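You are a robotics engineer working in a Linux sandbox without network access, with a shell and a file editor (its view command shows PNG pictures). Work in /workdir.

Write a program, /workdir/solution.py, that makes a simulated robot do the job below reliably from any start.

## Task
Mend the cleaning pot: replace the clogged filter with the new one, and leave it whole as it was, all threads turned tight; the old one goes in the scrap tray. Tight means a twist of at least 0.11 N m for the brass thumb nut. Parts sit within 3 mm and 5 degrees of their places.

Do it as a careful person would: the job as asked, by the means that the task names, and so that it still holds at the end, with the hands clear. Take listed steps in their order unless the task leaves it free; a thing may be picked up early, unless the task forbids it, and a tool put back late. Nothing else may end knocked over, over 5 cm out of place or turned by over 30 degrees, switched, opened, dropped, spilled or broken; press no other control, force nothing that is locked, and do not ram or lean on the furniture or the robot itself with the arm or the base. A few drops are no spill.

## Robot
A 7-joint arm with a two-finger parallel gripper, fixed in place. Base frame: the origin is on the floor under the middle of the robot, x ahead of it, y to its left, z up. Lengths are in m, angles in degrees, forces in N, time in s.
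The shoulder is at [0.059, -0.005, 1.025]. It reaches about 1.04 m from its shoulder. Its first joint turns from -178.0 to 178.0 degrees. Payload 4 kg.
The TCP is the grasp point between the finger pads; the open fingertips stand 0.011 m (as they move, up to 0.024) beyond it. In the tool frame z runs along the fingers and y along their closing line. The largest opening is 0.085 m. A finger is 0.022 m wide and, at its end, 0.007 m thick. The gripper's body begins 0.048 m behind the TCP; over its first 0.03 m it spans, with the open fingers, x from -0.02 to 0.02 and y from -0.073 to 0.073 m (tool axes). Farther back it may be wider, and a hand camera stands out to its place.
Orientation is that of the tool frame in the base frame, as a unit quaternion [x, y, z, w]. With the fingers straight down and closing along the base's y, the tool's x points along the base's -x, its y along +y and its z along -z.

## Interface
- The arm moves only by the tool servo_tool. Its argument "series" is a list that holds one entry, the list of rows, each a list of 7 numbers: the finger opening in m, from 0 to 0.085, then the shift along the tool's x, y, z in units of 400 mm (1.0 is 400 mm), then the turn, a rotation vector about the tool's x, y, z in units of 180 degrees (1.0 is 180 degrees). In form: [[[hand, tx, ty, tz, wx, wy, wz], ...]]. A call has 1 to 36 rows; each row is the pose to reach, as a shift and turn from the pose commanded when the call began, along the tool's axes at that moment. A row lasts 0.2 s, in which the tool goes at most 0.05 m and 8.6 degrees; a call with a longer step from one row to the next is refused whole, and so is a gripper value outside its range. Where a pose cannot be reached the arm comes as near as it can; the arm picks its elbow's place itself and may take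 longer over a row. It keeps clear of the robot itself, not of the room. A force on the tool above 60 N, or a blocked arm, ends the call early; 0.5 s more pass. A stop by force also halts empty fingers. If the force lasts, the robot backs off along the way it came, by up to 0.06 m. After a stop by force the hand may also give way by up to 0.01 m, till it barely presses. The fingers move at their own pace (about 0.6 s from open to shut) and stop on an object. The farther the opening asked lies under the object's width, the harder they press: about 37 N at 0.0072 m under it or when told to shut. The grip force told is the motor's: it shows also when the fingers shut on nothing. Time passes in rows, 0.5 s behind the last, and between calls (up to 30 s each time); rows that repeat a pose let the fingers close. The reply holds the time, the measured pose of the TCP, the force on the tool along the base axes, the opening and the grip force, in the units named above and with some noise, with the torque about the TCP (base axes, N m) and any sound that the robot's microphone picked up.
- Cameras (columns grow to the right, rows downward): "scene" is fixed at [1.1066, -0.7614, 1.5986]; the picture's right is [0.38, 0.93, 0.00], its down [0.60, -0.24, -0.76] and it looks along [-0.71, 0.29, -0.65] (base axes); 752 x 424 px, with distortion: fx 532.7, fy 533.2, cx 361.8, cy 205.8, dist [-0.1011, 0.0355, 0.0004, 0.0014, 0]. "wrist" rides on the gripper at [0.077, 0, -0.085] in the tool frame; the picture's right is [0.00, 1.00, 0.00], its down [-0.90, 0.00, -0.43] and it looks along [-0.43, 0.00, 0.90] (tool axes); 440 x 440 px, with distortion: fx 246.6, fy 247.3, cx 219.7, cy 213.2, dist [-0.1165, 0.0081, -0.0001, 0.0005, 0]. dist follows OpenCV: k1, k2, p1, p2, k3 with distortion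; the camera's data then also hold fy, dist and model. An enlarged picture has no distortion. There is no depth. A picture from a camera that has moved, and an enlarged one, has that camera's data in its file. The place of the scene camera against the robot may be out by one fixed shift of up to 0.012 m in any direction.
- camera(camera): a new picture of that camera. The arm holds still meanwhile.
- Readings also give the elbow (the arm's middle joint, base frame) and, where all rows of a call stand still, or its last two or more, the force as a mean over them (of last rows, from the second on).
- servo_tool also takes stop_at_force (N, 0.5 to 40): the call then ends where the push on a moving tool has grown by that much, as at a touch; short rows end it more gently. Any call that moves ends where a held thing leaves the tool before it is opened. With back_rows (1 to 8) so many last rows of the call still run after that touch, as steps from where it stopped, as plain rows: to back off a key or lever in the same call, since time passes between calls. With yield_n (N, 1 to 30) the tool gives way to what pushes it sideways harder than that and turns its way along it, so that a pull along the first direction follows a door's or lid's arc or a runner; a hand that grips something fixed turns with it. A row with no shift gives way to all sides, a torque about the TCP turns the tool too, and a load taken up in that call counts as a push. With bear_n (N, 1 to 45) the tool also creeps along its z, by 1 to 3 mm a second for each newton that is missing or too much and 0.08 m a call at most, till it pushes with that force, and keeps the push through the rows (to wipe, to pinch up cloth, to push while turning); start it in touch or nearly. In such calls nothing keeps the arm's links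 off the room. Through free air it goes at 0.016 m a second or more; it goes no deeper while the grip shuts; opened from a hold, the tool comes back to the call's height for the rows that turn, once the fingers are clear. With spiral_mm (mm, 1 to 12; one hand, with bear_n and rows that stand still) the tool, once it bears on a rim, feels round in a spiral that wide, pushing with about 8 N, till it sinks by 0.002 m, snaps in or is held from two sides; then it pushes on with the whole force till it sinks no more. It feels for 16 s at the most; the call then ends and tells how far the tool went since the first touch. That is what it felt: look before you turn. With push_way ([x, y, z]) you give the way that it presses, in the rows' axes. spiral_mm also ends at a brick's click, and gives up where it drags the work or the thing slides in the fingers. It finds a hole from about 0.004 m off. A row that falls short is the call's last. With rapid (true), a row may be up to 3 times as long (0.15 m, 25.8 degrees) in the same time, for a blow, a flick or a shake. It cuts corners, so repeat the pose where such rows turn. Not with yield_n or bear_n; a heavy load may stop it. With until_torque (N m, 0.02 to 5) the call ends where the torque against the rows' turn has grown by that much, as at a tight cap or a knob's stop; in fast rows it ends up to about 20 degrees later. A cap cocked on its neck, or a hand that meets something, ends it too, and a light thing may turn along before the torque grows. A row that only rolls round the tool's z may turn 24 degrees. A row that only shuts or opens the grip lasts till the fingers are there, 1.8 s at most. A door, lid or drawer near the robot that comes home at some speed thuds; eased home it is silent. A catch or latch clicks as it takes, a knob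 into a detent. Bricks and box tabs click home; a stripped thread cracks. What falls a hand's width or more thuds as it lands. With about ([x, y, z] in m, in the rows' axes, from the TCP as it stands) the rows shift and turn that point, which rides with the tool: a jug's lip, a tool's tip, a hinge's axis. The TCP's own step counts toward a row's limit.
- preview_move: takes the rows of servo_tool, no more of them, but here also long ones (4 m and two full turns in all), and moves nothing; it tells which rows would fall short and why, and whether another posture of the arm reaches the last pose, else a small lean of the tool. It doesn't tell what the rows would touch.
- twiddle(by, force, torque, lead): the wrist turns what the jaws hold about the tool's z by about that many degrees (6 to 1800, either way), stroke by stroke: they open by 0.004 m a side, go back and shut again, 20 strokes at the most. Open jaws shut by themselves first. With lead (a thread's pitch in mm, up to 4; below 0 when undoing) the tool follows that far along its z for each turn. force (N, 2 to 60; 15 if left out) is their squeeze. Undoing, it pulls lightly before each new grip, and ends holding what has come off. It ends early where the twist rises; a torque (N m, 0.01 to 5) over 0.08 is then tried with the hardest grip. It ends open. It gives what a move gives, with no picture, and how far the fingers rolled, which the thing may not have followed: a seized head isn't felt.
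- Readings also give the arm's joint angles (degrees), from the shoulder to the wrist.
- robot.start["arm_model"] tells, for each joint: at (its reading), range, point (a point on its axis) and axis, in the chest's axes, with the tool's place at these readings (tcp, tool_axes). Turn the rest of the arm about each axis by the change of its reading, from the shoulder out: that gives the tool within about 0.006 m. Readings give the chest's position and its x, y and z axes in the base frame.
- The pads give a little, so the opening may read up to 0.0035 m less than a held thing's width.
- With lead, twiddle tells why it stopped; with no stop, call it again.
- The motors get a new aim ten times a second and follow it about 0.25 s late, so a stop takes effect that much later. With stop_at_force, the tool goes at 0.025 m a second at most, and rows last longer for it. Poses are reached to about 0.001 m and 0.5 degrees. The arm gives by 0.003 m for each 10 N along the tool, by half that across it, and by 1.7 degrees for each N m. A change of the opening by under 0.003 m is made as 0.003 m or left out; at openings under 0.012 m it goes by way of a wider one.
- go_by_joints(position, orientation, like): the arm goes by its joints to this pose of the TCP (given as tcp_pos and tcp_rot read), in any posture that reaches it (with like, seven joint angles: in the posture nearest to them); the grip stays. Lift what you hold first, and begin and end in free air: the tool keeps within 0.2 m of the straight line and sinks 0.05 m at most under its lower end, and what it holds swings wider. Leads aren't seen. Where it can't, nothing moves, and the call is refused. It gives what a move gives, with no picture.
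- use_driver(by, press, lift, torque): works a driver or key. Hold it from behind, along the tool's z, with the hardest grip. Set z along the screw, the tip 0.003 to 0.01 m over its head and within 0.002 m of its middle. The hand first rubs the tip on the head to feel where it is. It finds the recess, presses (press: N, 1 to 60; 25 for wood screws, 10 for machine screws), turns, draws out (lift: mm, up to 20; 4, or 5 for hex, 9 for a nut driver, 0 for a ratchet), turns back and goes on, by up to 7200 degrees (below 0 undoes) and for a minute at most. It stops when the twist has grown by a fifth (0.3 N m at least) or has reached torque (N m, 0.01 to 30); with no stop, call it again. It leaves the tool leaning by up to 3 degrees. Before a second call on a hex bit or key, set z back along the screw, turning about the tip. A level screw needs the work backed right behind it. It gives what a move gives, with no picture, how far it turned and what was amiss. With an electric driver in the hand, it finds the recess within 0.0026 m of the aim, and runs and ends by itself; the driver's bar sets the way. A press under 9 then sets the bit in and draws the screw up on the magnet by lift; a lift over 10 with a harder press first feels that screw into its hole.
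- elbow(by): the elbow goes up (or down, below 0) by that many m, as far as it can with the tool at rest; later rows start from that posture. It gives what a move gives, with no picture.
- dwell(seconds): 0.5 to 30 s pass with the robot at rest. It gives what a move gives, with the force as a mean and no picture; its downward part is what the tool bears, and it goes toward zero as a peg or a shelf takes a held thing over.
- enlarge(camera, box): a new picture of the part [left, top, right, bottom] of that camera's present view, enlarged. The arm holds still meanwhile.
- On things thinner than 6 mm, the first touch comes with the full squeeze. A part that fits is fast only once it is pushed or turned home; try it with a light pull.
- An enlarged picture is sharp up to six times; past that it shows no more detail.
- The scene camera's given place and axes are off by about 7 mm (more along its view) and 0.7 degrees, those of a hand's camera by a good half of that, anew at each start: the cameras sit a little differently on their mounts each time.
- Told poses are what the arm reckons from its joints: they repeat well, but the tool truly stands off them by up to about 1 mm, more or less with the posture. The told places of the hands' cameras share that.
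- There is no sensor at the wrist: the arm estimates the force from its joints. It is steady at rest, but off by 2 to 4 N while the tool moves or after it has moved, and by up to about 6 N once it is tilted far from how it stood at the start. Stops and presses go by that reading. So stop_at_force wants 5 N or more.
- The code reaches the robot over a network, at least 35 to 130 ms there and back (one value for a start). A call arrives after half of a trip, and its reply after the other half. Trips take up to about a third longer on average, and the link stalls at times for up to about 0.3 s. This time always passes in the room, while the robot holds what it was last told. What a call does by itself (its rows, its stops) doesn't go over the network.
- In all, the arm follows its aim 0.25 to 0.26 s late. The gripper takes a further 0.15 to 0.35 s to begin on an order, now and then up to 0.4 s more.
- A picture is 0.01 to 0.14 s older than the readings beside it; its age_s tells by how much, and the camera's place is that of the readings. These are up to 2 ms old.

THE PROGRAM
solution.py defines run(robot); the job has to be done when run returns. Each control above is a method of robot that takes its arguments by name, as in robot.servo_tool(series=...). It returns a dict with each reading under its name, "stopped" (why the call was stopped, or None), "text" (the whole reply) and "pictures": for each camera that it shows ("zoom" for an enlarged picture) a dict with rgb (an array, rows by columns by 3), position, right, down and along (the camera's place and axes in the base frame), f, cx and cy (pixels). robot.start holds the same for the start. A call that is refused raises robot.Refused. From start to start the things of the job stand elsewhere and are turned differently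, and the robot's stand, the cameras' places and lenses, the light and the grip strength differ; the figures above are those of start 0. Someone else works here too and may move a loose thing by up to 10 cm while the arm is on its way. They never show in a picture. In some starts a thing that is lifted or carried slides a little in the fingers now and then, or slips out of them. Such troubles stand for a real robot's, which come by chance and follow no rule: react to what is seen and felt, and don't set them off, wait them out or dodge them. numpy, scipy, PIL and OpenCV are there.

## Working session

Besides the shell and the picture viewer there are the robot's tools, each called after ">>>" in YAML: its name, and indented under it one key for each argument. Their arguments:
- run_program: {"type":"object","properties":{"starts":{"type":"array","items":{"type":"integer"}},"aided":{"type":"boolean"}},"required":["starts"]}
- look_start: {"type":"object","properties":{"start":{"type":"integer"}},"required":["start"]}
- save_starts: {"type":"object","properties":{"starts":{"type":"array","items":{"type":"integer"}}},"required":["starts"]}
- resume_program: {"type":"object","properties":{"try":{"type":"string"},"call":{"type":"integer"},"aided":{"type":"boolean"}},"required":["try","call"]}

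Start 0 reads:
clock: 0.0
tcp_pos: [0.4045, -0.2182, 1.0896]
tcp_rot: [0.001, 1.0, 0.002, -0.001]
force: [0.0, 0.0, 0.0]
ft_torque: [0.0, 0.0, 0.0]
opening: 0.0851
grip_force: 0.1
joint angles: [-9.3, 13.8, 30.7, 84.1, -7.1, 84.2, -140.0]
elbow: [0.1609, -0.0229, 1.433]
chest position: [-0.0, 0.0, 1.025]
chest axes: [[1.0, 0.0, 0.0], [0.0, 1.0, 0.0], [0.0, 0.0, 1.0]]
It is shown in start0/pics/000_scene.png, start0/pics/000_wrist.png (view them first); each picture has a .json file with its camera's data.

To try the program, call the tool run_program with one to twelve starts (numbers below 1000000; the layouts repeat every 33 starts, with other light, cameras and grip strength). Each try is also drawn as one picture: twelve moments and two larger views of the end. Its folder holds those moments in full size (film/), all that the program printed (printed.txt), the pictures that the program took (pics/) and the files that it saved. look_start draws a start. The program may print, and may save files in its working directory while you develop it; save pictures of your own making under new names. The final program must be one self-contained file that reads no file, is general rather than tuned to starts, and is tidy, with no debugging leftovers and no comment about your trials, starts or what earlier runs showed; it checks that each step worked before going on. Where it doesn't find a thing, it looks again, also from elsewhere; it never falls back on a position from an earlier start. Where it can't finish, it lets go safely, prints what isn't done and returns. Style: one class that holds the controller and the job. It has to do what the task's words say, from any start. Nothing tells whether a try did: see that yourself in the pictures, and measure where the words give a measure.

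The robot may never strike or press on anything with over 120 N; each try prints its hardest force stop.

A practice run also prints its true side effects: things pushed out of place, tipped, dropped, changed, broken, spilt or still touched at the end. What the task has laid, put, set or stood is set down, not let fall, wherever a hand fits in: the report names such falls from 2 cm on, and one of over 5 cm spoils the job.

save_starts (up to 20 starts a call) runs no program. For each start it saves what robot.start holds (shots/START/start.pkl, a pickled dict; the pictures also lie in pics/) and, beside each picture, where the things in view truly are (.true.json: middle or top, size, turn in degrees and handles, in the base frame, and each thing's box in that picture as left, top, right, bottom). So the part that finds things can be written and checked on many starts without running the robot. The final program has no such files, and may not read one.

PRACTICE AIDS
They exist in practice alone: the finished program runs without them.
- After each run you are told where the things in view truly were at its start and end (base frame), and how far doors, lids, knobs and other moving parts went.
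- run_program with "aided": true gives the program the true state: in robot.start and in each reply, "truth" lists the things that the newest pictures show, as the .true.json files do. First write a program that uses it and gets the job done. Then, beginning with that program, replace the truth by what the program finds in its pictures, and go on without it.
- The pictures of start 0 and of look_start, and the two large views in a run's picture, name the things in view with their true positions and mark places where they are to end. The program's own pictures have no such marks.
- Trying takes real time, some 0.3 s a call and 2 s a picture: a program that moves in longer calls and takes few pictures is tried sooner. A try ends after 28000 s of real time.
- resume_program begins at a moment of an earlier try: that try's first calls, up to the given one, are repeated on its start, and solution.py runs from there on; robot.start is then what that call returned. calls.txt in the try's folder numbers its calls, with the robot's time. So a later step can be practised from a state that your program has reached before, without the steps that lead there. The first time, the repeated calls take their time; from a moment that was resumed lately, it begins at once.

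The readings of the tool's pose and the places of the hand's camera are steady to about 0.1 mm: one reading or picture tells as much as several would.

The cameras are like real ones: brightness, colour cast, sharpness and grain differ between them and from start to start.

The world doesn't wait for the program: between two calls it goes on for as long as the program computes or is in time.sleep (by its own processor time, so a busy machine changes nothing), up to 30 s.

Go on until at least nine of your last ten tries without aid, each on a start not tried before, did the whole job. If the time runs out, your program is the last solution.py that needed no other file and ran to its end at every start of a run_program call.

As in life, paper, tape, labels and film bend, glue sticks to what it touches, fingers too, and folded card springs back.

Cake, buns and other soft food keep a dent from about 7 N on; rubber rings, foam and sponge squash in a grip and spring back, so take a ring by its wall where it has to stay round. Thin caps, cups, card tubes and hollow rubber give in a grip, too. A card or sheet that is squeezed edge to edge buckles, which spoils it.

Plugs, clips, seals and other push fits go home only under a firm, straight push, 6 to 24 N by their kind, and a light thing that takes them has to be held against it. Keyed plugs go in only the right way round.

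```bash
cd /workdir; ls -laR . | head -50; cat start0/pics/*.json; nproc; python3 -V
```

```text
.:
total 16
drwxr-xr-x  4 agent agent 4096 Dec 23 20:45 .
drwxr-xr-x 22 root  root  4096 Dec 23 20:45 ..
drwxr-xr-x  2 agent agent 4096 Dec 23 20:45 pics
drwxr-xr-x  3 agent agent 4096 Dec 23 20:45 start0

./pics:
total 8
drwxr-xr-x 2 agent agent 4096 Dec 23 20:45 .
drwxr-xr-x 4 agent agent 4096 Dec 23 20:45 ..

./start0:
total 12
drwxr-xr-x 3 agent agent 4096 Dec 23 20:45 .
drwxr-xr-x 4 agent agent 4096 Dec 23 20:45 ..
drwxr-xr-x 2 agent agent 4096 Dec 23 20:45 pics

./start0/pics:
total 636
drwxr-xr-x 2 agent agent   4096 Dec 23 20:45 .
drwxr-xr-x 3 agent agent   4096 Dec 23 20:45 ..
-rw-r--r-- 1 agent agent    275 Jan  1  1970 000_scene.json
-rw-r--r-- 1 agent agent 380427 Jan  1  1970 000_scene.png
-rw-r--r-- 1 agent agent    272 Jan  1  1970 000_wrist.json
-rw-r--r-- 1 agent agent 251921 Jan  1  1970 000_wrist.png
{"position": [1.1066, -0.7614, 1.5986], "right": [0.3756, 0.9268, 0.0], "down": [0.5991, -0.2428, -0.763], "along": [-0.7071, 0.2865, -0.6465], "f": 532.7, "cx": 361.8, "cy": 205.8, "fy": 533.2, "dist": [-0.1011, 0.0355, 0.0004, 0.0014, 0], "model": "radial", "age_s": 0.053}{"position": [0.3273, -0.2179, 1.1739], "right": [0.0013, 1.0, 0.003], "down": [0.904, -0.0025, 0.4276], "along": [0.4276, 0.0021, -0.904], "f": 246.6, "cx": 219.7, "cy": 213.2, "fy": 247.3, "dist": [-0.1165, 0.0081, -0.0001, 0.0005, 0], "model": "radial", "age_s": 0.038}2
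Python 3.13.15
```

View /workdir/start0/pics/000_scene.png

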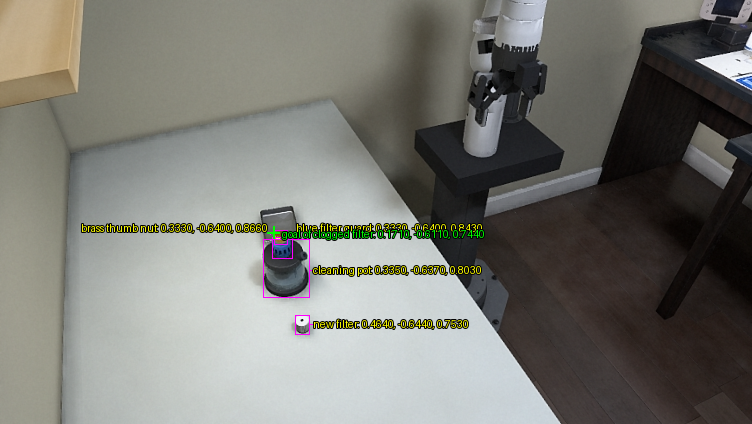

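View /workdir/start0/pics/000_wrist.png

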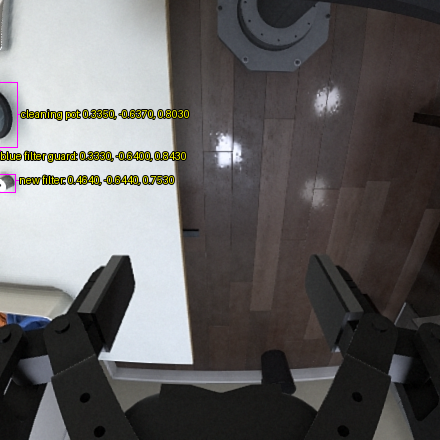

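>>> save_starts:
  starts: [0,1,2,3,4,5,6,7,8,9,10,11,12,13,14,15,16,17,18,19]

```text
shots/0: start.pkl, pics/000_scene.true.json, pics/000_wrist.true.json
shots/1: start.pkl, pics/000_scene.true.json, pics/000_wrist.true.json
shots/2: start.pkl, pics/000_scene.true.json, pics/000_wrist.true.json
shots/3: start.pkl, pics/000_scene.true.json, pics/000_wrist.true.json
shots/4: start.pkl, pics/000_scene.true.json, pics/000_wrist.true.json
shots/5: start.pkl, pics/000_scene.true.json, pics/000_wrist.true.json
shots/6: start.pkl, pics/000_scene.true.json, pics/000_wrist.true.json
shots/7: start.pkl, pics/000_scene.true.json, pics/000_wrist.true.json
shots/8: start.pkl, pics/000_scene.true.json, pics/000_wrist.true.json
shots/9: start.pkl, pics/000_scene.true.json, pics/000_wrist.true.json
shots/10: start.pkl, pics/000_scene.true.json, pics/000_wrist.true.json
shots/11: start.pkl, pics/000_scene.true.json, pics/000_wrist.true.json
shots/12: start.pkl, pics/000_scene.true.json, pics/000_wrist.true.json
shots/13: start.pkl, pics/000_scene.true.json, pics/000_wrist.true.json
shots/14: start.pkl, pics/000_scene.true.json, pics/000_wrist.true.json
shots/15: start.pkl, pics/000_scene.true.json, pics/000_wrist.true.json
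shots/16: start.pkl, pics/000_scene.true.json, pics/000_wrist.true.json
shots/17: start.pkl, pics/000_scene.true.json, pics/000_wrist.true.json
shots/18: start.pkl, pics/000_scene.true.json, pics/000_wrist.true.json
shots/19: start.pkl, pics/000_scene.true.json, pics/000_wrist.true.json
```

>>> look_start:
  start: 1

```text
clock: 0.0
tcp_pos: [0.3918, -0.3106, 1.1094]
tcp_rot: [0.0, 1.0, 0.0, -0.001]
force: [0.0, 0.0, 0.0]
ft_torque: [0.0, 0.0, 0.0]
opening: 0.0853
grip_force: 0.0
joint angles: [-30.5, 19.6, 19.4, 71.5, -6.3, 89.9, -131.1]
elbow: [0.1798, -0.078, 1.4201]
chest position: [-0.0001, 0.0001, 1.0247]
chest axes: [[1.0, 0.0, 0.0], [0.0, 1.0, 0.0], [0.0, 0.0, 1.0]]
pictures: runs/002_start1/pics/000_scene.png, runs/002_start1/pics/000_wrist.png
```

```bash
cd /workdir; cat shots/0/pics/000_scene.true.json; echo; cat shots/0/pics/000_wrist.true.json; echo; python3 -c "
import pickle
s=pickle.load(open('shots/0/start.pkl','rb'))
for k,v in s.items():
    if k=='pictures':
        for c,p in v.items(): print(c,{a:(b if a!='rgb' else b.shape) for a,b in p.items()})
    else: print(k,repr(v))
"; ls shots/0/pics
```

```text
{"time_s": 0.0, "things": [{"name": "cleaning pot", "centre": [0.335, -0.637, 0.803], "size": [0.101, 0.094, 0.127], "yaw": -129.0, "tilt": 0, "foot_top_z": [0.74, 0.867], "box": [263, 239, 309, 297]}, {"name": "new filter", "centre": [0.464, -0.644, 0.753], "size": [0.026, 0.025, 0.026], "yaw": -75.0, "tilt": 0, "foot_top_z": [0.74, 0.766], "box": [295, 315, 309, 334]}, {"name": "blue filter guard", "centre": [0.333, -0.64, 0.843], "size": [0.037, 0.037, 0.03], "yaw": -129.0, "tilt": 0, "foot_top_z": [0.828, 0.858], "box": [272, 237, 292, 258]}, {"name": "brass thumb nut", "centre": [0.333, -0.64, 0.866], "size": [0.026, 0.026, 0.016], "yaw":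 -129.0, "tilt": 0, "foot_top_z": [0.858, 0.874], "box": [274, 230, 287, 244]}, {"name": "scrap tray", "top": [0.171, -0.611, 0.744], "size": [0.104, 0.074], "yaw": 172.0}]}
{"time_s": 0.0, "things": [{"name": "cleaning pot", "centre": [0.335, -0.637, 0.803], "size": [0.101, 0.094, 0.127], "yaw": -129.0, "tilt": 0, "foot_top_z": [0.74, 0.867], "box": [-47, 82, 17, 147]}, {"name": "new filter", "centre": [0.464, -0.644, 0.753], "size": [0.026, 0.025, 0.026], "yaw": -75.0, "tilt": 0, "foot_top_z": [0.74, 0.766], "box": [-6, 174, 15, 192]}, {"name": "blue filter guard", "centre": [0.333, -0.64, 0.843], "size": [0.037, 0.037, 0.03], "yaw": -129.0, "tilt": 0, "foot_top_z": [0.828, 0.858], "box": [-46, 110, -35, 134]}, {"name": "brass thumb nut", "centre": [0.333, -0.64, 0.866], "size": [0.026, 0.026, 0.016], "yaw": -129.0, "tilt": 0, "foot_top_z": [0.858, 0.874]}, {"name": "scrap tray", "top": [0.171, -0.611, 0.744], "size": [0.104, 0.074], "yaw": 172.0}]}
stopped None
text 'clock: 0.0\ntcp_pos: [0.4045, -0.2182, 1.0896]\ntcp_rot: [0.001, 1.0, 0.002, -0.001]\nforce: [0.0, 0.0, 0.0]\nft_torque: [0.0, 0.0, 0.0]\nopening: 0.0851\ngrip_force: 0.1\njoint angles: [-9.3, 13.8, 30.7, 84.1, -7.1, 84.2, -140.0]\nelbow: [0.1609, -0.0229, 1.433]\nchest position: [-0.0, 0.0, 1.025]\nchest axes: [[1.0, 0.0, 0.0], [0.0, 1.0, 0.0], [0.0, 0.0, 1.0]]'
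clock 0.0
tcp_pos [0.4045, -0.2182, 1.0896]
tcp_rot [0.001, 1.0, 0.002, -0.001]
force [0.0, 0.0, 0.0]
ft_torque [0.0, 0.0, 0.0]
opening 0.0851
grip_force 0.1
joint angles [-9.3, 13.8, 30.7, 84.1, -7.1, 84.2, -140.0]
elbow [0.1609, -0.0229, 1.433]
chest position [-0.0, 0.0, 1.025]
chest axes [[1.0, 0.0, 0.0], [0.0, 1.0, 0.0], [0.0, 0.0, 1.0]]
scene {'position': array([ 1.1066, -0.7614,  1.5986]), 'right': array([0.3756, 0.9268, 0.    ]), 'down': array([ 0.5991, -0.2428, -0.763 ]), 'along': array([-0.7071,  0.2865, -0.6465]), 'f': 532.7, 'cx': 361.8, 'cy': 205.8, 'fy': 533.2, 'dist': array([-0.1011,  0.0355,  0.0004,  0.0014,  0.    ]), 'model': 'radial', 'age_s': 0.053, 'rgb': (424, 752, 3)}
wrist {'position': array([ 0.3273, -0.2179,  1.1739]), 'right': array([0.0013, 1.    , 0.003 ]), 'down': array([ 0.904 , -0.0025,  0.4276]), 'along': array([ 0.4276,  0.0021, -0.904 ]), 'f': 246.6, 'cx': 219.7, 'cy': 213.2, 'fy': 247.3, 'dist': array([-1.165e-01,  8.100e-03, -1.000e-04,  5.000e-04,  0.000e+00]), 'model': 'radial', 'age_s': 0.038, 'rgb': (440, 440, 3)}
arm_model {'at': [-9.33, 13.85, 30.74, 84.07, -7.13, 84.21, -139.98], 'range': [[-175.0, 175.0], [-126.0, 126.0], [-175.0, 175.0], [2.0, 145.0], [-175.0, 175.0], [-117.0, 117.0], [-175.0, 175.0]], 'point': [[0.06, 0.0, -0.1284], [0.0591, -0.0053, 0.0], [0.1078, -0.0198, 0.2043], [0.1615, -0.023, 0.4078], [0.3241, -0.1516, 0.3852], [0.4048, -0.2193, 0.3742], [0.4046, -0.2187, 0.2067]], 'axis': [[0.0, 0.0, 1.0], [0.1622, 0.9868, 0.0], [-0.2362, 0.0388, -0.9709], [0.6291, 0.7676, -0.1223], [-0.761, 0.6403, 0.1043], [0.6439, 0.7651, 0.001], [0.0019, -0.003, 1.0]], 'slides': [False, False, False, False, False, False, False], 'tcp': [0.4044, -0.2182, 0.0647], 'tool_axes': [[-1.0, 0.001, 0.0019], [0.001, 1.0, 0.003], [-0.0019,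 0.003, -1.0]]}
000_scene.json
000_scene.png
000_scene.true.json
000_wrist.json
000_wrist.png
000_wrist.true.json
```

>>> save_starts:
  starts: [20,21,22,23,24,25,26,27,28,29,30,31,32]

```text
shots/20: start.pkl, pics/000_scene.true.json, pics/000_wrist.true.json
shots/21: start.pkl, pics/000_scene.true.json, pics/000_wrist.true.json
shots/22: start.pkl, pics/000_scene.true.json, pics/000_wrist.true.json
shots/23: start.pkl, pics/000_scene.true.json, pics/000_wrist.true.json
shots/24: start.pkl, pics/000_scene.true.json, pics/000_wrist.true.json
shots/25: start.pkl, pics/000_scene.true.json, pics/000_wrist.true.json
shots/26: start.pkl, pics/000_scene.true.json, pics/000_wrist.true.json
shots/27: start.pkl, pics/000_scene.true.json, pics/000_wrist.true.json
shots/28: start.pkl, pics/000_scene.true.json, pics/000_wrist.true.json
shots/29: start.pkl, pics/000_scene.true.json, pics/000_wrist.true.json
shots/30: start.pkl, pics/000_scene.true.json, pics/000_wrist.true.json
shots/31: start.pkl, pics/000_scene.true.json, pics/000_wrist.true.json
shots/32: start.pkl, pics/000_scene.true.json, pics/000_wrist.true.json
```

```bash
cd /workdir; cat > summ.py <<'E'
import json,pickle,numpy as np
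from PIL import Image, ImageDraw
for i in range(33):
    t=json.load(open(f'shots/{i}/pics/000_scene.true.json'))['things']
    s=pickle.load(open(f'shots/{i}/start.pkl','rb'))
    print(i,'tcp',s['tcp_pos'],'cam',s['pictures']['scene']['position'],s['pictures']['scene']['f'],s['pictures']['scene']['rgb'].shape,s['pictures']['wrist']['f'],s['pictures']['wrist']['rgb'].shape,'sh',s['chest position'])
    for o in t:
        print('    ',o['name'],o.get('centre',o.get('top')),o['size'],o['yaw'],o.get('foot_top_z'))
for k in range(3):
    W=Image.new('RGB',(3*600,4*340))
    for j in range(12):
        i=k*12+j
        if i>32: break
        s=pickle.load(open(f'shots/{i}/start.pkl','rb'))
        im=Image.fromarray(s['pictures']['scene']['rgb']).resize((600,340))
        ImageDraw.Draw(im).text((5,5),str(i),fill='red')
        W.paste(im,((j%3)*600,(j//3)*340))
    W.save(f'pics/all{k}.png')
E
python3 summ.py
```

```text
0 tcp [0.4045, -0.2182, 1.0896] cam [ 1.1066 -0.7614  1.5986] 532.7 (424, 752, 3) 246.6 (440, 440, 3) sh [-0.0, 0.0, 1.025]
     cleaning pot [0.335, -0.637, 0.803] [0.101, 0.094, 0.127] -129.0 [0.74, 0.867]
     new filter [0.464, -0.644, 0.753] [0.026, 0.025, 0.026] -75.0 [0.74, 0.766]
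     blue filter guard [0.333, -0.64, 0.843] [0.037, 0.037, 0.03] -129.0 [0.828, 0.858]
     brass thumb nut [0.333, -0.64, 0.866] [0.026, 0.026, 0.016] -129.0 [0.858, 0.874]
     scrap tray [0.171, -0.611, 0.744] [0.104, 0.074] 172.0 None
1 tcp [0.3918, -0.3106, 1.1094] cam [ 0.672  -0.0973  1.4197] 532.7 (424, 752, 3) 246.6 (440, 440, 3) sh [-0.0001, 0.0001, 1.0247]
     cleaning pot [0.29, -0.44, 0.803] [0.101, 0.094, 0.127] -173.0 [0.74, 0.867]
     new filter [0.401, -0.489, 0.753] [0.026, 0.025, 0.026] -83.0 [0.74, 0.766]
     blue filter guard [0.287, -0.44, 0.843] [0.037, 0.037, 0.03] -173.0 [0.828, 0.858]
     brass thumb nut [0.287, -0.44, 0.866] [0.026, 0.026, 0.016] -173.0 [0.858, 0.874]
     clogged filter [0.287, -0.44, 0.841] [0.026, 0.025, 0.026] -173.0 [0.828, 0.854]
     scrap tray [0.121, -0.494, 0.744] [0.104, 0.074] -178.0 None
2 tcp [0.4492, -0.3514, 1.0376] cam [-0.3137 -0.5302  1.469 ] 443.3 (424, 752, 3) 246.6 (440, 440, 3) sh [-0.0001, -0.0003, 1.0247]
     cleaning pot [0.374, -0.55, 0.803] [0.101, 0.094, 0.127] -175.0 [0.74, 0.867]
     new filter [0.378, -0.633, 0.753] [0.026, 0.025, 0.026] -79.0 [0.74, 0.766]
     blue filter guard [0.371, -0.55, 0.843] [0.037, 0.037, 0.03] -175.0 [0.828, 0.858]
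     brass thumb nut [0.371, -0.55, 0.866] [0.026, 0.026, 0.016] -175.0 [0.858, 0.874]
     scrap tray [0.093, -0.604, 0.744] [0.104, 0.074] 169.0 None
3 tcp [0.01, -0.3759, 1.1322] cam [ 0.692  -0.7112  1.3279] 451.2 (424, 752, 3) 246.6 (440, 440, 3) sh [-0.0001, -0.0003, 1.0248]
     cleaning pot [0.156, -0.368, 0.803] [0.101, 0.094, 0.127] 131.0 [0.74, 0.867]
     new filter [0.311, -0.539, 0.753] [0.026, 0.025, 0.026] -97.0 [0.74, 0.766]
     blue filter guard [0.153, -0.366, 0.843] [0.037, 0.037, 0.03] 131.0 [0.828, 0.858]
     brass thumb nut [0.153, -0.366, 0.866] [0.026, 0.026, 0.016] 131.0 [0.858, 0.874]
     scrap tray [0.021, -0.528, 0.744] [0.104, 0.074] -174.0 None
     scrap tray [0.021, -0.528, 0.749] [0.11, 0.08, 0.018] -174.0 [0.74, 0.758]
4 tcp [0.1778, -0.3314, 1.1293] cam [-0.2829 -0.5102  1.4914] 478.3 (424, 752, 3) 246.6 (440, 440, 3) sh [0.0002, -0.0, 1.0247]
     cleaning pot [0.28, -0.663, 0.803] [0.101, 0.094, 0.127] 164.0 [0.74, 0.867]
     new filter [0.375, -0.584, 0.753] [0.026, 0.025, 0.026] -92.0 [0.74, 0.766]
     blue filter guard [0.276, -0.662, 0.843] [0.037, 0.037, 0.03] 164.0 [0.828, 0.858]
     brass thumb nut [0.276, -0.662, 0.866] [0.026, 0.026, 0.016] 164.0 [0.858, 0.874]
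     scrap tray [0.068, -0.587, 0.744] [0.104, 0.074] -168.0 None
5 tcp [-0.0762, -0.368, 1.1347] cam [ 0.5539 -0.1717  1.4749] 532.7 (424, 752, 3) 246.6 (440, 440, 3) sh [-0.0, -0.0, 1.0247]
     cleaning pot [0.154, -0.651, 0.803] [0.101, 0.094, 0.127] 149.0 [0.74, 0.867]
     new filter [0.344, -0.641, 0.753] [0.026, 0.025, 0.026] -99.0 [0.74, 0.766]
     blue filter guard [0.151, -0.65, 0.843] [0.037, 0.037, 0.03] 149.0 [0.828, 0.858]
     brass thumb nut [0.151, -0.65, 0.866] [0.026, 0.026, 0.016] 149.0 [0.858, 0.874]
     scrap tray [0.015, -0.638, 0.744] [0.104, 0.074] 180.0 None
6 tcp [0.4162, -0.3499, 1.0856] cam [ 0.7772 -0.6176  1.4358] 465.4 (424, 752, 3) 246.6 (440, 440, 3) sh [0.0, 0.0003, 1.0248]
     cleaning pot [0.282, -0.546, 0.803] [0.101, 0.094, 0.127] 180.0 [0.74, 0.867]
     new filter [0.429, -0.655, 0.753] [0.026, 0.025, 0.026] -95.0 [0.74, 0.766]
     blue filter guard [0.279, -0.546, 0.843] [0.037, 0.037, 0.03] 180.0 [0.828, 0.858]
     brass thumb nut [0.279, -0.546, 0.866] [0.026, 0.026, 0.016] 180.0 [0.858, 0.874]
     scrap tray [0.12, -0.596, 0.744] [0.104, 0.074] -174.0 None
7 tcp [0.3432, -0.3063, 1.0351] cam [ 0.7254 -0.4033  1.4261] 532.7 (424, 752, 3) 246.6 (440, 440, 3) sh [0.0, -0.0001, 1.0248]
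     cleaning pot [0.174, -0.594, 0.803] [0.101, 0.094, 0.127] -159.0 [0.74, 0.867]
     new filter [0.317, -0.643, 0.753] [0.026, 0.025, 0.026] -70.0 [0.74, 0.766]
     blue filter guard [0.17, -0.596, 0.843] [0.037, 0.037, 0.03] -159.0 [0.828, 0.858]
     brass thumb nut [0.17, -0.596, 0.866] [0.026, 0.026, 0.016] -159.0 [0.858, 0.874]
     clogged filter [0.17, -0.596, 0.841] [0.026, 0.025, 0.026] -159.0 [0.828, 0.854]
     scrap tray [0.01, -0.62, 0.744] [0.104, 0.074] 161.0 None
8 tcp [0.4175, -0.1918, 1.0938] cam [ 0.8365 -0.4478  1.4483] 532.7 (424, 752, 3) 246.6 (440, 440, 3) sh [-0.0, 0.0001, 1.0249]
     cleaning pot [0.293, -0.647, 0.803] [0.101, 0.094, 0.127] 134.0 [0.74, 0.867]
     new filter [0.433, -0.565, 0.753] [0.026, 0.025, 0.026] -61.0 [0.74, 0.766]
     blue filter guard [0.291, -0.644, 0.843] [0.037, 0.037, 0.03] 134.0 [0.828, 0.858]
     brass thumb nut [0.291, -0.644, 0.866] [0.026, 0.026, 0.016] 134.0 [0.858, 0.874]
     clogged filter [0.291, -0.644, 0.841] [0.026, 0.025, 0.026] 134.0 [0.828, 0.854]
     scrap tray [0.141, -0.555, 0.744] [0.104, 0.074] 163.0 None
9 tcp [0.2301, -0.3585, 1.1124] cam [0.4535 0.0269 1.4239] 532.7 (424, 752, 3) 246.6 (440, 440, 3) sh [-0.0, 0.0, 1.0246]
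     cleaning pot [0.329, -0.62, 0.803] [0.101, 0.094, 0.127] 120.0 [0.74, 0.867]
     new filter [0.454, -0.554, 0.753] [0.026, 0.025, 0.026] -98.0 [0.74, 0.766]
     blue filter guard [0.327, -0.617, 0.843] [0.037, 0.037, 0.03] 120.0 [0.828, 0.858]
     brass thumb nut [0.327, -0.617, 0.866] [0.026, 0.026, 0.016] 120.0 [0.858, 0.874]
     clogged filter [0.327, -0.617, 0.841] [0.026, 0.025, 0.026] 120.0 [0.828, 0.854]
     scrap tray [0.162, -0.504, 0.744] [0.104, 0.074] 162.0 None
     scrap tray [0.162, -0.504, 0.749] [0.11, 0.08, 0.018] 162.0 [0.74, 0.758]
10 tcp [0.4998, -0.2139, 1.0584] cam [ 0.68   -0.8566  1.4046] 491.2 (424, 752, 3) 246.6 (440, 440, 3) sh [-0.0002, -0.0001, 1.0247]
     cleaning pot [0.332, -0.445, 0.803] [0.101, 0.094, 0.127] -177.0 [0.74, 0.867]
     new filter [0.354, -0.588, 0.753] [0.026, 0.025, 0.026] -95.0 [0.74, 0.766]
     blue filter guard [0.329, -0.445, 0.843] [0.037, 0.037, 0.03] -177.0 [0.828, 0.858]
     brass thumb nut [0.329, -0.445, 0.866] [0.026, 0.026, 0.016] -177.0 [0.858, 0.874]
     clogged filter [0.329, -0.445, 0.841] [0.026, 0.025, 0.026] -177.0 [0.828, 0.854]
     scrap tray [0.063, -0.543, 0.744] [0.104, 0.074] -160.0 None
11 tcp [0.1749, -0.4255, 1.0358] cam [ 0.7117 -0.6552  1.3912] 523.1 (424, 752, 3) 246.6 (440, 440, 3) sh [0.0001, 0.0001, 1.025]
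     cleaning pot [0.248, -0.598, 0.803] [0.101, 0.094, 0.127] -107.0 [0.74, 0.867]
     new filter [0.369, -0.529, 0.753] [0.026, 0.025, 0.026] -102.0 [0.74, 0.766]
     blue filter guard [0.247, -0.602, 0.843] [0.037, 0.037, 0.03] -107.0 [0.828, 0.858]
     brass thumb nut [0.247, -0.602, 0.866] [0.026, 0.026, 0.016] -107.0 [0.858, 0.874]
     clogged filter [0.247, -0.602, 0.841] [0.026, 0.025, 0.026] -107.0 [0.828, 0.854]
     scrap tray [0.061, -0.537, 0.744] [0.104, 0.074] -161.0 None
     scrap tray [0.061, -0.537, 0.749] [0.11, 0.08, 0.018] -161.0 [0.74, 0.758]
12 tcp [0.0726, -0.3689, 1.0852] cam [0.3831 0.1818 1.3847] 532.7 (424, 752, 3) 246.6 (440, 440, 3) sh [-0.0, 0.0001, 1.0248]
     cleaning pot [0.164, -0.42, 0.803] [0.101, 0.094, 0.127] 119.0 [0.74, 0.867]
     new filter [0.335, -0.557, 0.753] [0.026, 0.025, 0.026] -98.0 [0.74, 0.766]
     blue filter guard [0.163, -0.417, 0.843] [0.037, 0.037, 0.03] 119.0 [0.828, 0.858]
     brass thumb nut [0.163, -0.417, 0.866] [0.026, 0.026, 0.016] 119.0 [0.858, 0.874]
     clogged filter [0.163, -0.417, 0.841] [0.026, 0.025, 0.026] 119.0 [0.828, 0.854]
     scrap tray [0.021, -0.493, 0.744] [0.104, 0.074] 178.0 None
     scrap tray [0.021, -0.493, 0.749] [0.11, 0.08, 0.018] 178.0 [0.74, 0.758]
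13 tcp [0.4001, -0.1262, 1.1039] cam [ 1.026  -0.78    1.5791] 532.7 (424, 752, 3) 246.6 (440, 440, 3) sh [-0.0001, 0.0, 1.0249]
     cleaning pot [0.288, -0.536, 0.803] [0.101, 0.094, 0.127] 168.0 [0.74, 0.867]
     new filter [0.382, -0.539, 0.753] [0.026, 0.025, 0.026] -89.0 [0.74, 0.766]
     blue filter guard [0.285, -0.536, 0.843] [0.037, 0.037, 0.03] 168.0 [0.828, 0.858]
     brass thumb nut [0.285, -0.536, 0.866] [0.026, 0.026, 0.016] 168.0 [0.858, 0.874]
     clogged filter [0.285, -0.536, 0.841] [0.026, 0.025, 0.026] 168.0 [0.828, 0.854]
     scrap tray [0.068, -0.503, 0.744] [0.104, 0.074] 178.0 None
14 tcp [0.4133, -0.2012, 1.1268] cam [ 0.7272 -0.7087  1.432 ] 481.7 (424, 752, 3) 246.6 (440, 440, 3) sh [-0.0001, 0.0, 1.0249]
     cleaning pot [0.299, -0.556, 0.803] [0.101, 0.094, 0.127] -175.0 [0.74, 0.867]
     new filter [0.417, -0.568, 0.753] [0.026, 0.025, 0.026] -59.0 [0.74, 0.766]
     blue filter guard [0.295, -0.556, 0.843] [0.037, 0.037, 0.03] -175.0 [0.828, 0.858]
     brass thumb nut [0.295, -0.556, 0.866] [0.026, 0.026, 0.016] -175.0 [0.858, 0.874]
     clogged filter [0.295, -0.556, 0.841] [0.026, 0.025, 0.026] -175.0 [0.828, 0.854]
     scrap tray [0.146, -0.551, 0.744] [0.104, 0.074] -149.0 None
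15 tcp [0.3411, -0.3084, 1.076] cam [ 0.7653 -0.7637  1.3291] 498.4 (424, 752, 3) 246.6 (440, 440, 3) sh [-0.0002, 0.0, 1.0248]
     cleaning pot [0.395, -0.494, 0.803] [0.101, 0.094, 0.127] -109.0 [0.74, 0.867]
     new filter [0.385, -0.636, 0.753] [0.026, 0.025, 0.026] -87.0 [0.74, 0.766]
     blue filter guard [0.394, -0.498, 0.843] [0.037, 0.037, 0.03] -109.0 [0.828, 0.858]
     brass thumb nut [0.394, -0.498, 0.866] [0.026, 0.026, 0.016] -109.0 [0.858, 0.874]
     clogged filter [0.394, -0.498, 0.841] [0.026, 0.025, 0.026] -109.0 [0.828, 0.854]
     scrap tray [0.085, -0.597, 0.744] [0.104, 0.074] -179.0 None
16 tcp [-0.0406, -0.4581, 1.0462] cam [ 0.6825 -0.7104  1.4241] 454.3 (424, 752, 3) 246.6 (440, 440, 3) sh [-0.0002, 0.0, 1.0247]
     cleaning pot [0.2, -0.495, 0.803] [0.101, 0.094, 0.127] 172.0 [0.74, 0.867]
     new filter [0.378, -0.57, 0.753] [0.026, 0.025, 0.026] -76.0 [0.74, 0.766]
     blue filter guard [0.197, -0.494, 0.843] [0.037, 0.037, 0.03] 172.0 [0.828, 0.858]
     brass thumb nut [0.197, -0.494, 0.866] [0.026, 0.026, 0.016] 172.0 [0.858, 0.874]
     scrap tray [0.069, -0.582, 0.744] [0.104, 0.074] 175.0 None
     scrap tray [0.069, -0.582, 0.749] [0.11, 0.08, 0.018] 175.0 [0.74, 0.758]
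17 tcp [0.4165, -0.1951, 1.0714] cam [-0.2671 -0.707   1.5575] 416.8 (424, 752, 3) 246.6 (440, 440, 3) sh [0.0, 0.0001, 1.0247]
     cleaning pot [0.312, -0.546, 0.803] [0.101, 0.094, 0.127] 163.0 [0.74, 0.867]
     new filter [0.378, -0.646, 0.753] [0.026, 0.025, 0.026] -101.0 [0.74, 0.766]
     blue filter guard [0.309, -0.545, 0.843] [0.037, 0.037, 0.03] 163.0 [0.828, 0.858]
     brass thumb nut [0.309, -0.545, 0.866] [0.026, 0.026, 0.016] 163.0 [0.858, 0.874]
     clogged filter [0.309, -0.545, 0.841] [0.026, 0.025, 0.026] 163.0 [0.828, 0.854]
     scrap tray [0.072, -0.656, 0.744] [0.104, 0.074] -155.0 None
18 tcp [-0.1739, -0.3337, 1.1352] cam [ 0.9808 -0.5666  1.7338] 532.7 (424, 752, 3) 246.6 (440, 440, 3) sh [-0.0, -0.0002, 1.0248]
     cleaning pot [0.195, -0.684, 0.803] [0.101, 0.094, 0.127] 166.0 [0.74, 0.867]
     new filter [0.375, -0.62, 0.753] [0.026, 0.025, 0.026] -79.0 [0.74, 0.766]
     blue filter guard [0.192, -0.683, 0.843] [0.037, 0.037, 0.03] 166.0 [0.828, 0.858]
     brass thumb nut [0.192, -0.683, 0.866] [0.026, 0.026, 0.016] 166.0 [0.858, 0.874]
     scrap tray [0.065, -0.638, 0.744] [0.104, 0.074] -180.0 None
19 tcp [0.3543, -0.2935, 1.0798] cam [ 1.1527 -0.5727  2.0988] 532.7 (424, 752, 3) 246.6 (440, 440, 3) sh [0.0001, 0.0002, 1.025]
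     cleaning pot [0.246, -0.547, 0.803] [0.101, 0.094, 0.127] -173.0 [0.74, 0.867]
     new filter [0.44, -0.553, 0.753] [0.026, 0.025, 0.026] -97.0 [0.74, 0.766]
     blue filter guard [0.242, -0.547, 0.843] [0.037, 0.037, 0.03] -173.0 [0.828, 0.858]
     brass thumb nut [0.242, -0.547, 0.866] [0.026, 0.026, 0.016] -173.0 [0.858, 0.874]
     clogged filter [0.242, -0.547, 0.841] [0.026, 0.025, 0.026] -173.0 [0.828, 0.854]
     scrap tray [0.111, -0.525, 0.744] [0.104, 0.074] -179.0 None
20 tcp [-0.0197, -0.3758, 1.1225] cam [ 0.8524 -0.5107  1.3569] 489.7 (424, 752, 3) 246.6 (440, 440, 3) sh [-0.0, 0.0001, 1.0247]
     cleaning pot [0.408, -0.58, 0.803] [0.101, 0.094, 0.127] -173.0 [0.74, 0.867]
     new filter [0.375, -0.69, 0.753] [0.026, 0.025, 0.026] -85.0 [0.74, 0.766]
     blue filter guard [0.405, -0.58, 0.843] [0.037, 0.037, 0.03] -173.0 [0.828, 0.858]
     brass thumb nut [0.405, -0.58, 0.866] [0.026, 0.026, 0.016] -173.0 [0.858, 0.874]
     clogged filter [0.405, -0.58, 0.841] [0.026, 0.025, 0.026] -173.0 [0.828, 0.854]
     scrap tray [0.085, -0.655, 0.744] [0.104, 0.074] 177.0 None
21 tcp [0.2864, -0.3724, 1.0397] cam [ 0.6323 -0.0602  1.496 ] 532.7 (424, 752, 3) 246.6 (440, 440, 3) sh [0.0002, -0.0002, 1.0247]
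     cleaning pot [0.355, -0.514, 0.803] [0.101, 0.094, 0.127] 175.0 [0.74, 0.867]
     new filter [0.533, -0.596, 0.753] [0.026, 0.025, 0.026] -84.0 [0.74, 0.766]
     blue filter guard [0.352, -0.513, 0.843] [0.037, 0.037, 0.03] 175.0 [0.828, 0.858]
     brass thumb nut [0.352, -0.513, 0.866] [0.026, 0.026, 0.016] 175.0 [0.858, 0.874]
     scrap tray [0.217, -0.568, 0.744] [0.104, 0.074] -179.0 None
     scrap tray [0.217, -0.568, 0.749] [0.11, 0.08, 0.018] -179.0 [0.74, 0.758]
22 tcp [-0.0962, -0.3634, 1.0741] cam [ 0.6181 -0.1912  1.4899] 532.7 (424, 752, 3) 246.6 (440, 440, 3) sh [-0.0, 0.0001, 1.0249]
     cleaning pot [0.295, -0.63, 0.803] [0.101, 0.094, 0.127] -145.0 [0.74, 0.867]
     new filter [0.441, -0.637, 0.753] [0.026, 0.025, 0.026] -98.0 [0.74, 0.766]
     blue filter guard [0.292, -0.632, 0.843] [0.037, 0.037, 0.03] -145.0 [0.828, 0.858]
     brass thumb nut [0.292, -0.632, 0.866] [0.026, 0.026, 0.016] -145.0 [0.858, 0.874]
     scrap tray [0.114, -0.591, 0.744] [0.104, 0.074] -176.0 None
23 tcp [0.4343, -0.2229, 1.0522] cam [ 0.9245 -0.5937  1.3163] 480.8 (424, 752, 3) 246.6 (440, 440, 3) sh [0.0, -0.0, 1.0248]
     cleaning pot [0.318, -0.591, 0.803] [0.101, 0.094, 0.127] 143.0 [0.74, 0.867]
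     new filter [0.465, -0.651, 0.753] [0.026, 0.025, 0.026] -64.0 [0.74, 0.766]
     blue filter guard [0.315, -0.589, 0.843] [0.037, 0.037, 0.03] 143.0 [0.828, 0.858]
     brass thumb nut [0.315, -0.589, 0.866] [0.026, 0.026, 0.016] 143.0 [0.858, 0.874]
     clogged filter [0.315, -0.589, 0.841] [0.026, 0.025, 0.026] 143.0 [0.828, 0.854]
24 tcp [0.3907, -0.2427, 1.113] cam [-0.2469 -0.5502  1.511 ] 442.6 (424, 752, 3) 246.6 (440, 440, 3) sh [0.0, -0.0, 1.0247]
     cleaning pot [0.293, -0.491, 0.803] [0.101, 0.094, 0.127] -163.0 [0.74, 0.867]
     new filter [0.423, -0.548, 0.753] [0.026, 0.025, 0.026] -111.0 [0.74, 0.766]
     blue filter guard [0.29, -0.492, 0.843] [0.037, 0.037, 0.03] -163.0 [0.828, 0.858]
     brass thumb nut [0.29, -0.492, 0.866] [0.026, 0.026, 0.016] -163.0 [0.858, 0.874]
     scrap tray [0.115, -0.491, 0.744] [0.104, 0.074] 167.0 None
25 tcp [0.2445, -0.39, 1.0294] cam [ 0.8421 -0.6138  1.3557] 532.7 (424, 752, 3) 246.6 (440, 440, 3) sh [-0.0, -0.0, 1.0247]
     cleaning pot [0.368, -0.624, 0.803] [0.101, 0.094, 0.127] -146.0 [0.74, 0.867]
     new filter [0.437, -0.471, 0.753] [0.026, 0.025, 0.026] -93.0 [0.74, 0.766]
     blue filter guard [0.365, -0.626, 0.843] [0.037, 0.037, 0.03] -146.0 [0.828, 0.858]
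     brass thumb nut [0.365, -0.626, 0.866] [0.026, 0.026, 0.016] -146.0 [0.858, 0.874]
     clogged filter [0.365, -0.626, 0.841] [0.026, 0.025, 0.026] -146.0 [0.828, 0.854]
     scrap tray [0.111, -0.447, 0.744] [0.104, 0.074] -167.0 None
     scrap tray [0.111, -0.447, 0.749] [0.11, 0.08, 0.018] -167.0 [0.74, 0.758]
26 tcp [0.3009, -0.3045, 1.0591] cam [ 0.955  -0.1882  1.6809] 532.7 (424, 752, 3) 246.6 (440, 440, 3) sh [-0.0, 0.0001, 1.0248]
     cleaning pot [0.311, -0.598, 0.803] [0.101, 0.094, 0.127] 177.0 [0.74, 0.867]
     new filter [0.438, -0.543, 0.753] [0.026, 0.025, 0.026] -78.0 [0.74, 0.766]
     blue filter guard [0.307, -0.597, 0.843] [0.037, 0.037, 0.03] 177.0 [0.828, 0.858]
     brass thumb nut [0.307, -0.597, 0.866] [0.026, 0.026, 0.016] 177.0 [0.858, 0.874]
     clogged filter [0.307, -0.597, 0.841] [0.026, 0.025, 0.026] 177.0 [0.828, 0.854]
     scrap tray [0.12, -0.525, 0.744] [0.104, 0.074] -168.0 None
     scrap tray [0.12, -0.525, 0.749] [0.11, 0.08, 0.018] -168.0 [0.74, 0.758]
27 tcp [0.1269, -0.3541, 1.1176] cam [ 0.3807 -0.0309  1.527 ] 532.7 (424, 752, 3) 246.6 (440, 440, 3) sh [-0.0, -0.0003, 1.0248]
     cleaning pot [0.36, -0.574, 0.803] [0.101, 0.094, 0.127] 168.0 [0.74, 0.867]
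     new filter [0.453, -0.477, 0.753] [0.026, 0.025, 0.026] -79.0 [0.74, 0.766]
     blue filter guard [0.356, -0.574, 0.843] [0.037, 0.037, 0.03] 168.0 [0.828, 0.858]
     brass thumb nut [0.356, -0.574, 0.866] [0.026, 0.026, 0.016] 168.0 [0.858, 0.874]
     scrap tray [0.184, -0.457, 0.744] [0.104, 0.074] -164.0 None
     scrap tray [0.184, -0.457, 0.749] [0.11, 0.08, 0.018] -164.0 [0.74, 0.758]
28 tcp [0.1943, -0.4167, 1.0818] cam [ 0.8691 -0.206   1.3317] 532.7 (424, 752, 3) 246.6 (440, 440, 3) sh [0.0001, 0.0001, 1.0248]
     cleaning pot [0.391, -0.568, 0.803] [0.101, 0.094, 0.127] 172.0 [0.74, 0.867]
     new filter [0.522, -0.644, 0.753] [0.026, 0.025, 0.026] -122.0 [0.74, 0.766]
     blue filter guard [0.388, -0.568, 0.843] [0.037, 0.037, 0.03] 172.0 [0.828, 0.858]
     brass thumb nut [0.388, -0.568, 0.866] [0.026, 0.026, 0.016] 172.0 [0.858, 0.874]
     clogged filter [0.388, -0.568, 0.841] [0.026, 0.025, 0.026] 172.0 [0.828, 0.854]
     scrap tray [0.221, -0.597, 0.744] [0.104, 0.074] 177.0 None
     scrap tray [0.221, -0.597, 0.749] [0.11, 0.08, 0.018] 177.0 [0.74, 0.758]
29 tcp [0.0707, -0.4355, 1.0328] cam [ 0.8365 -0.5617  1.4438] 484.2 (424, 752, 3) 246.6 (440, 440, 3) sh [-0.0, 0.0002, 1.0249]
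     cleaning pot [0.29, -0.651, 0.803] [0.101, 0.094, 0.127] -95.0 [0.74, 0.867]
     new filter [0.492, -0.545, 0.753] [0.026, 0.025, 0.026] -110.0 [0.74, 0.766]
     blue filter guard [0.289, -0.654, 0.843] [0.037, 0.037, 0.03] -95.0 [0.828, 0.858]
     brass thumb nut [0.289, -0.654, 0.866] [0.026, 0.026, 0.016] -95.0 [0.858, 0.874]
     scrap tray [0.182, -0.496, 0.744] [0.104, 0.074] -168.0 None
     scrap tray [0.182, -0.496, 0.749] [0.11, 0.08, 0.018] -168.0 [0.74, 0.758]
30 tcp [0.2368, -0.2931, 1.1281] cam [ 0.8371 -0.5205  1.3212] 480.1 (424, 752, 3) 246.6 (440, 440, 3) sh [-0.0, 0.0001, 1.0248]
     cleaning pot [0.26, -0.46, 0.803] [0.101, 0.094, 0.127] 167.0 [0.74, 0.867]
     new filter [0.41, -0.535, 0.753] [0.026, 0.025, 0.026] -86.0 [0.74, 0.766]
     blue filter guard [0.257, -0.459, 0.843] [0.037, 0.037, 0.03] 167.0 [0.828, 0.858]
     brass thumb nut [0.257, -0.459, 0.866] [0.026, 0.026, 0.016] 167.0 [0.858, 0.874]
     scrap tray [0.114, -0.538, 0.744] [0.104, 0.074] 166.0 None
31 tcp [0.1992, -0.4145, 1.0595] cam [ 0.6541 -0.1754  1.4569] 532.7 (424, 752, 3) 246.6 (440, 440, 3) sh [0.0001, 0.0, 1.0247]
     cleaning pot [0.289, -0.521, 0.803] [0.101, 0.094, 0.127] -157.0 [0.74, 0.867]
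     new filter [0.417, -0.543, 0.753] [0.026, 0.025, 0.026] -102.0 [0.74, 0.766]
     blue filter guard [0.285, -0.523, 0.843] [0.037, 0.037, 0.03] -157.0 [0.828, 0.858]
     brass thumb nut [0.285, -0.523, 0.866] [0.026, 0.026, 0.016] -157.0 [0.858, 0.874]
     scrap tray [0.122, -0.519, 0.744] [0.104, 0.074] -173.0 None
     scrap tray [0.122, -0.519, 0.749] [0.11, 0.08, 0.018] -173.0 [0.74, 0.758]
32 tcp [-0.0756, -0.3686, 1.1037] cam [ 0.7422 -0.6011  1.3895] 449.4 (424, 752, 3) 246.6 (440, 440, 3) sh [-0.0001, -0.0001, 1.0248]
     cleaning pot [0.301, -0.59, 0.803] [0.101, 0.094, 0.127] -163.0 [0.74, 0.867]
     new filter [0.328, -0.698, 0.753] [0.026, 0.025, 0.026] -98.0 [0.74, 0.766]
     blue filter guard [0.298, -0.591, 0.843] [0.037, 0.037, 0.03] -163.0 [0.828, 0.858]
     brass thumb nut [0.298, -0.591, 0.866] [0.026, 0.026, 0.016] -163.0 [0.858, 0.874]
     scrap tray [0.025, -0.644, 0.744] [0.104, 0.074] -172.0 None
```

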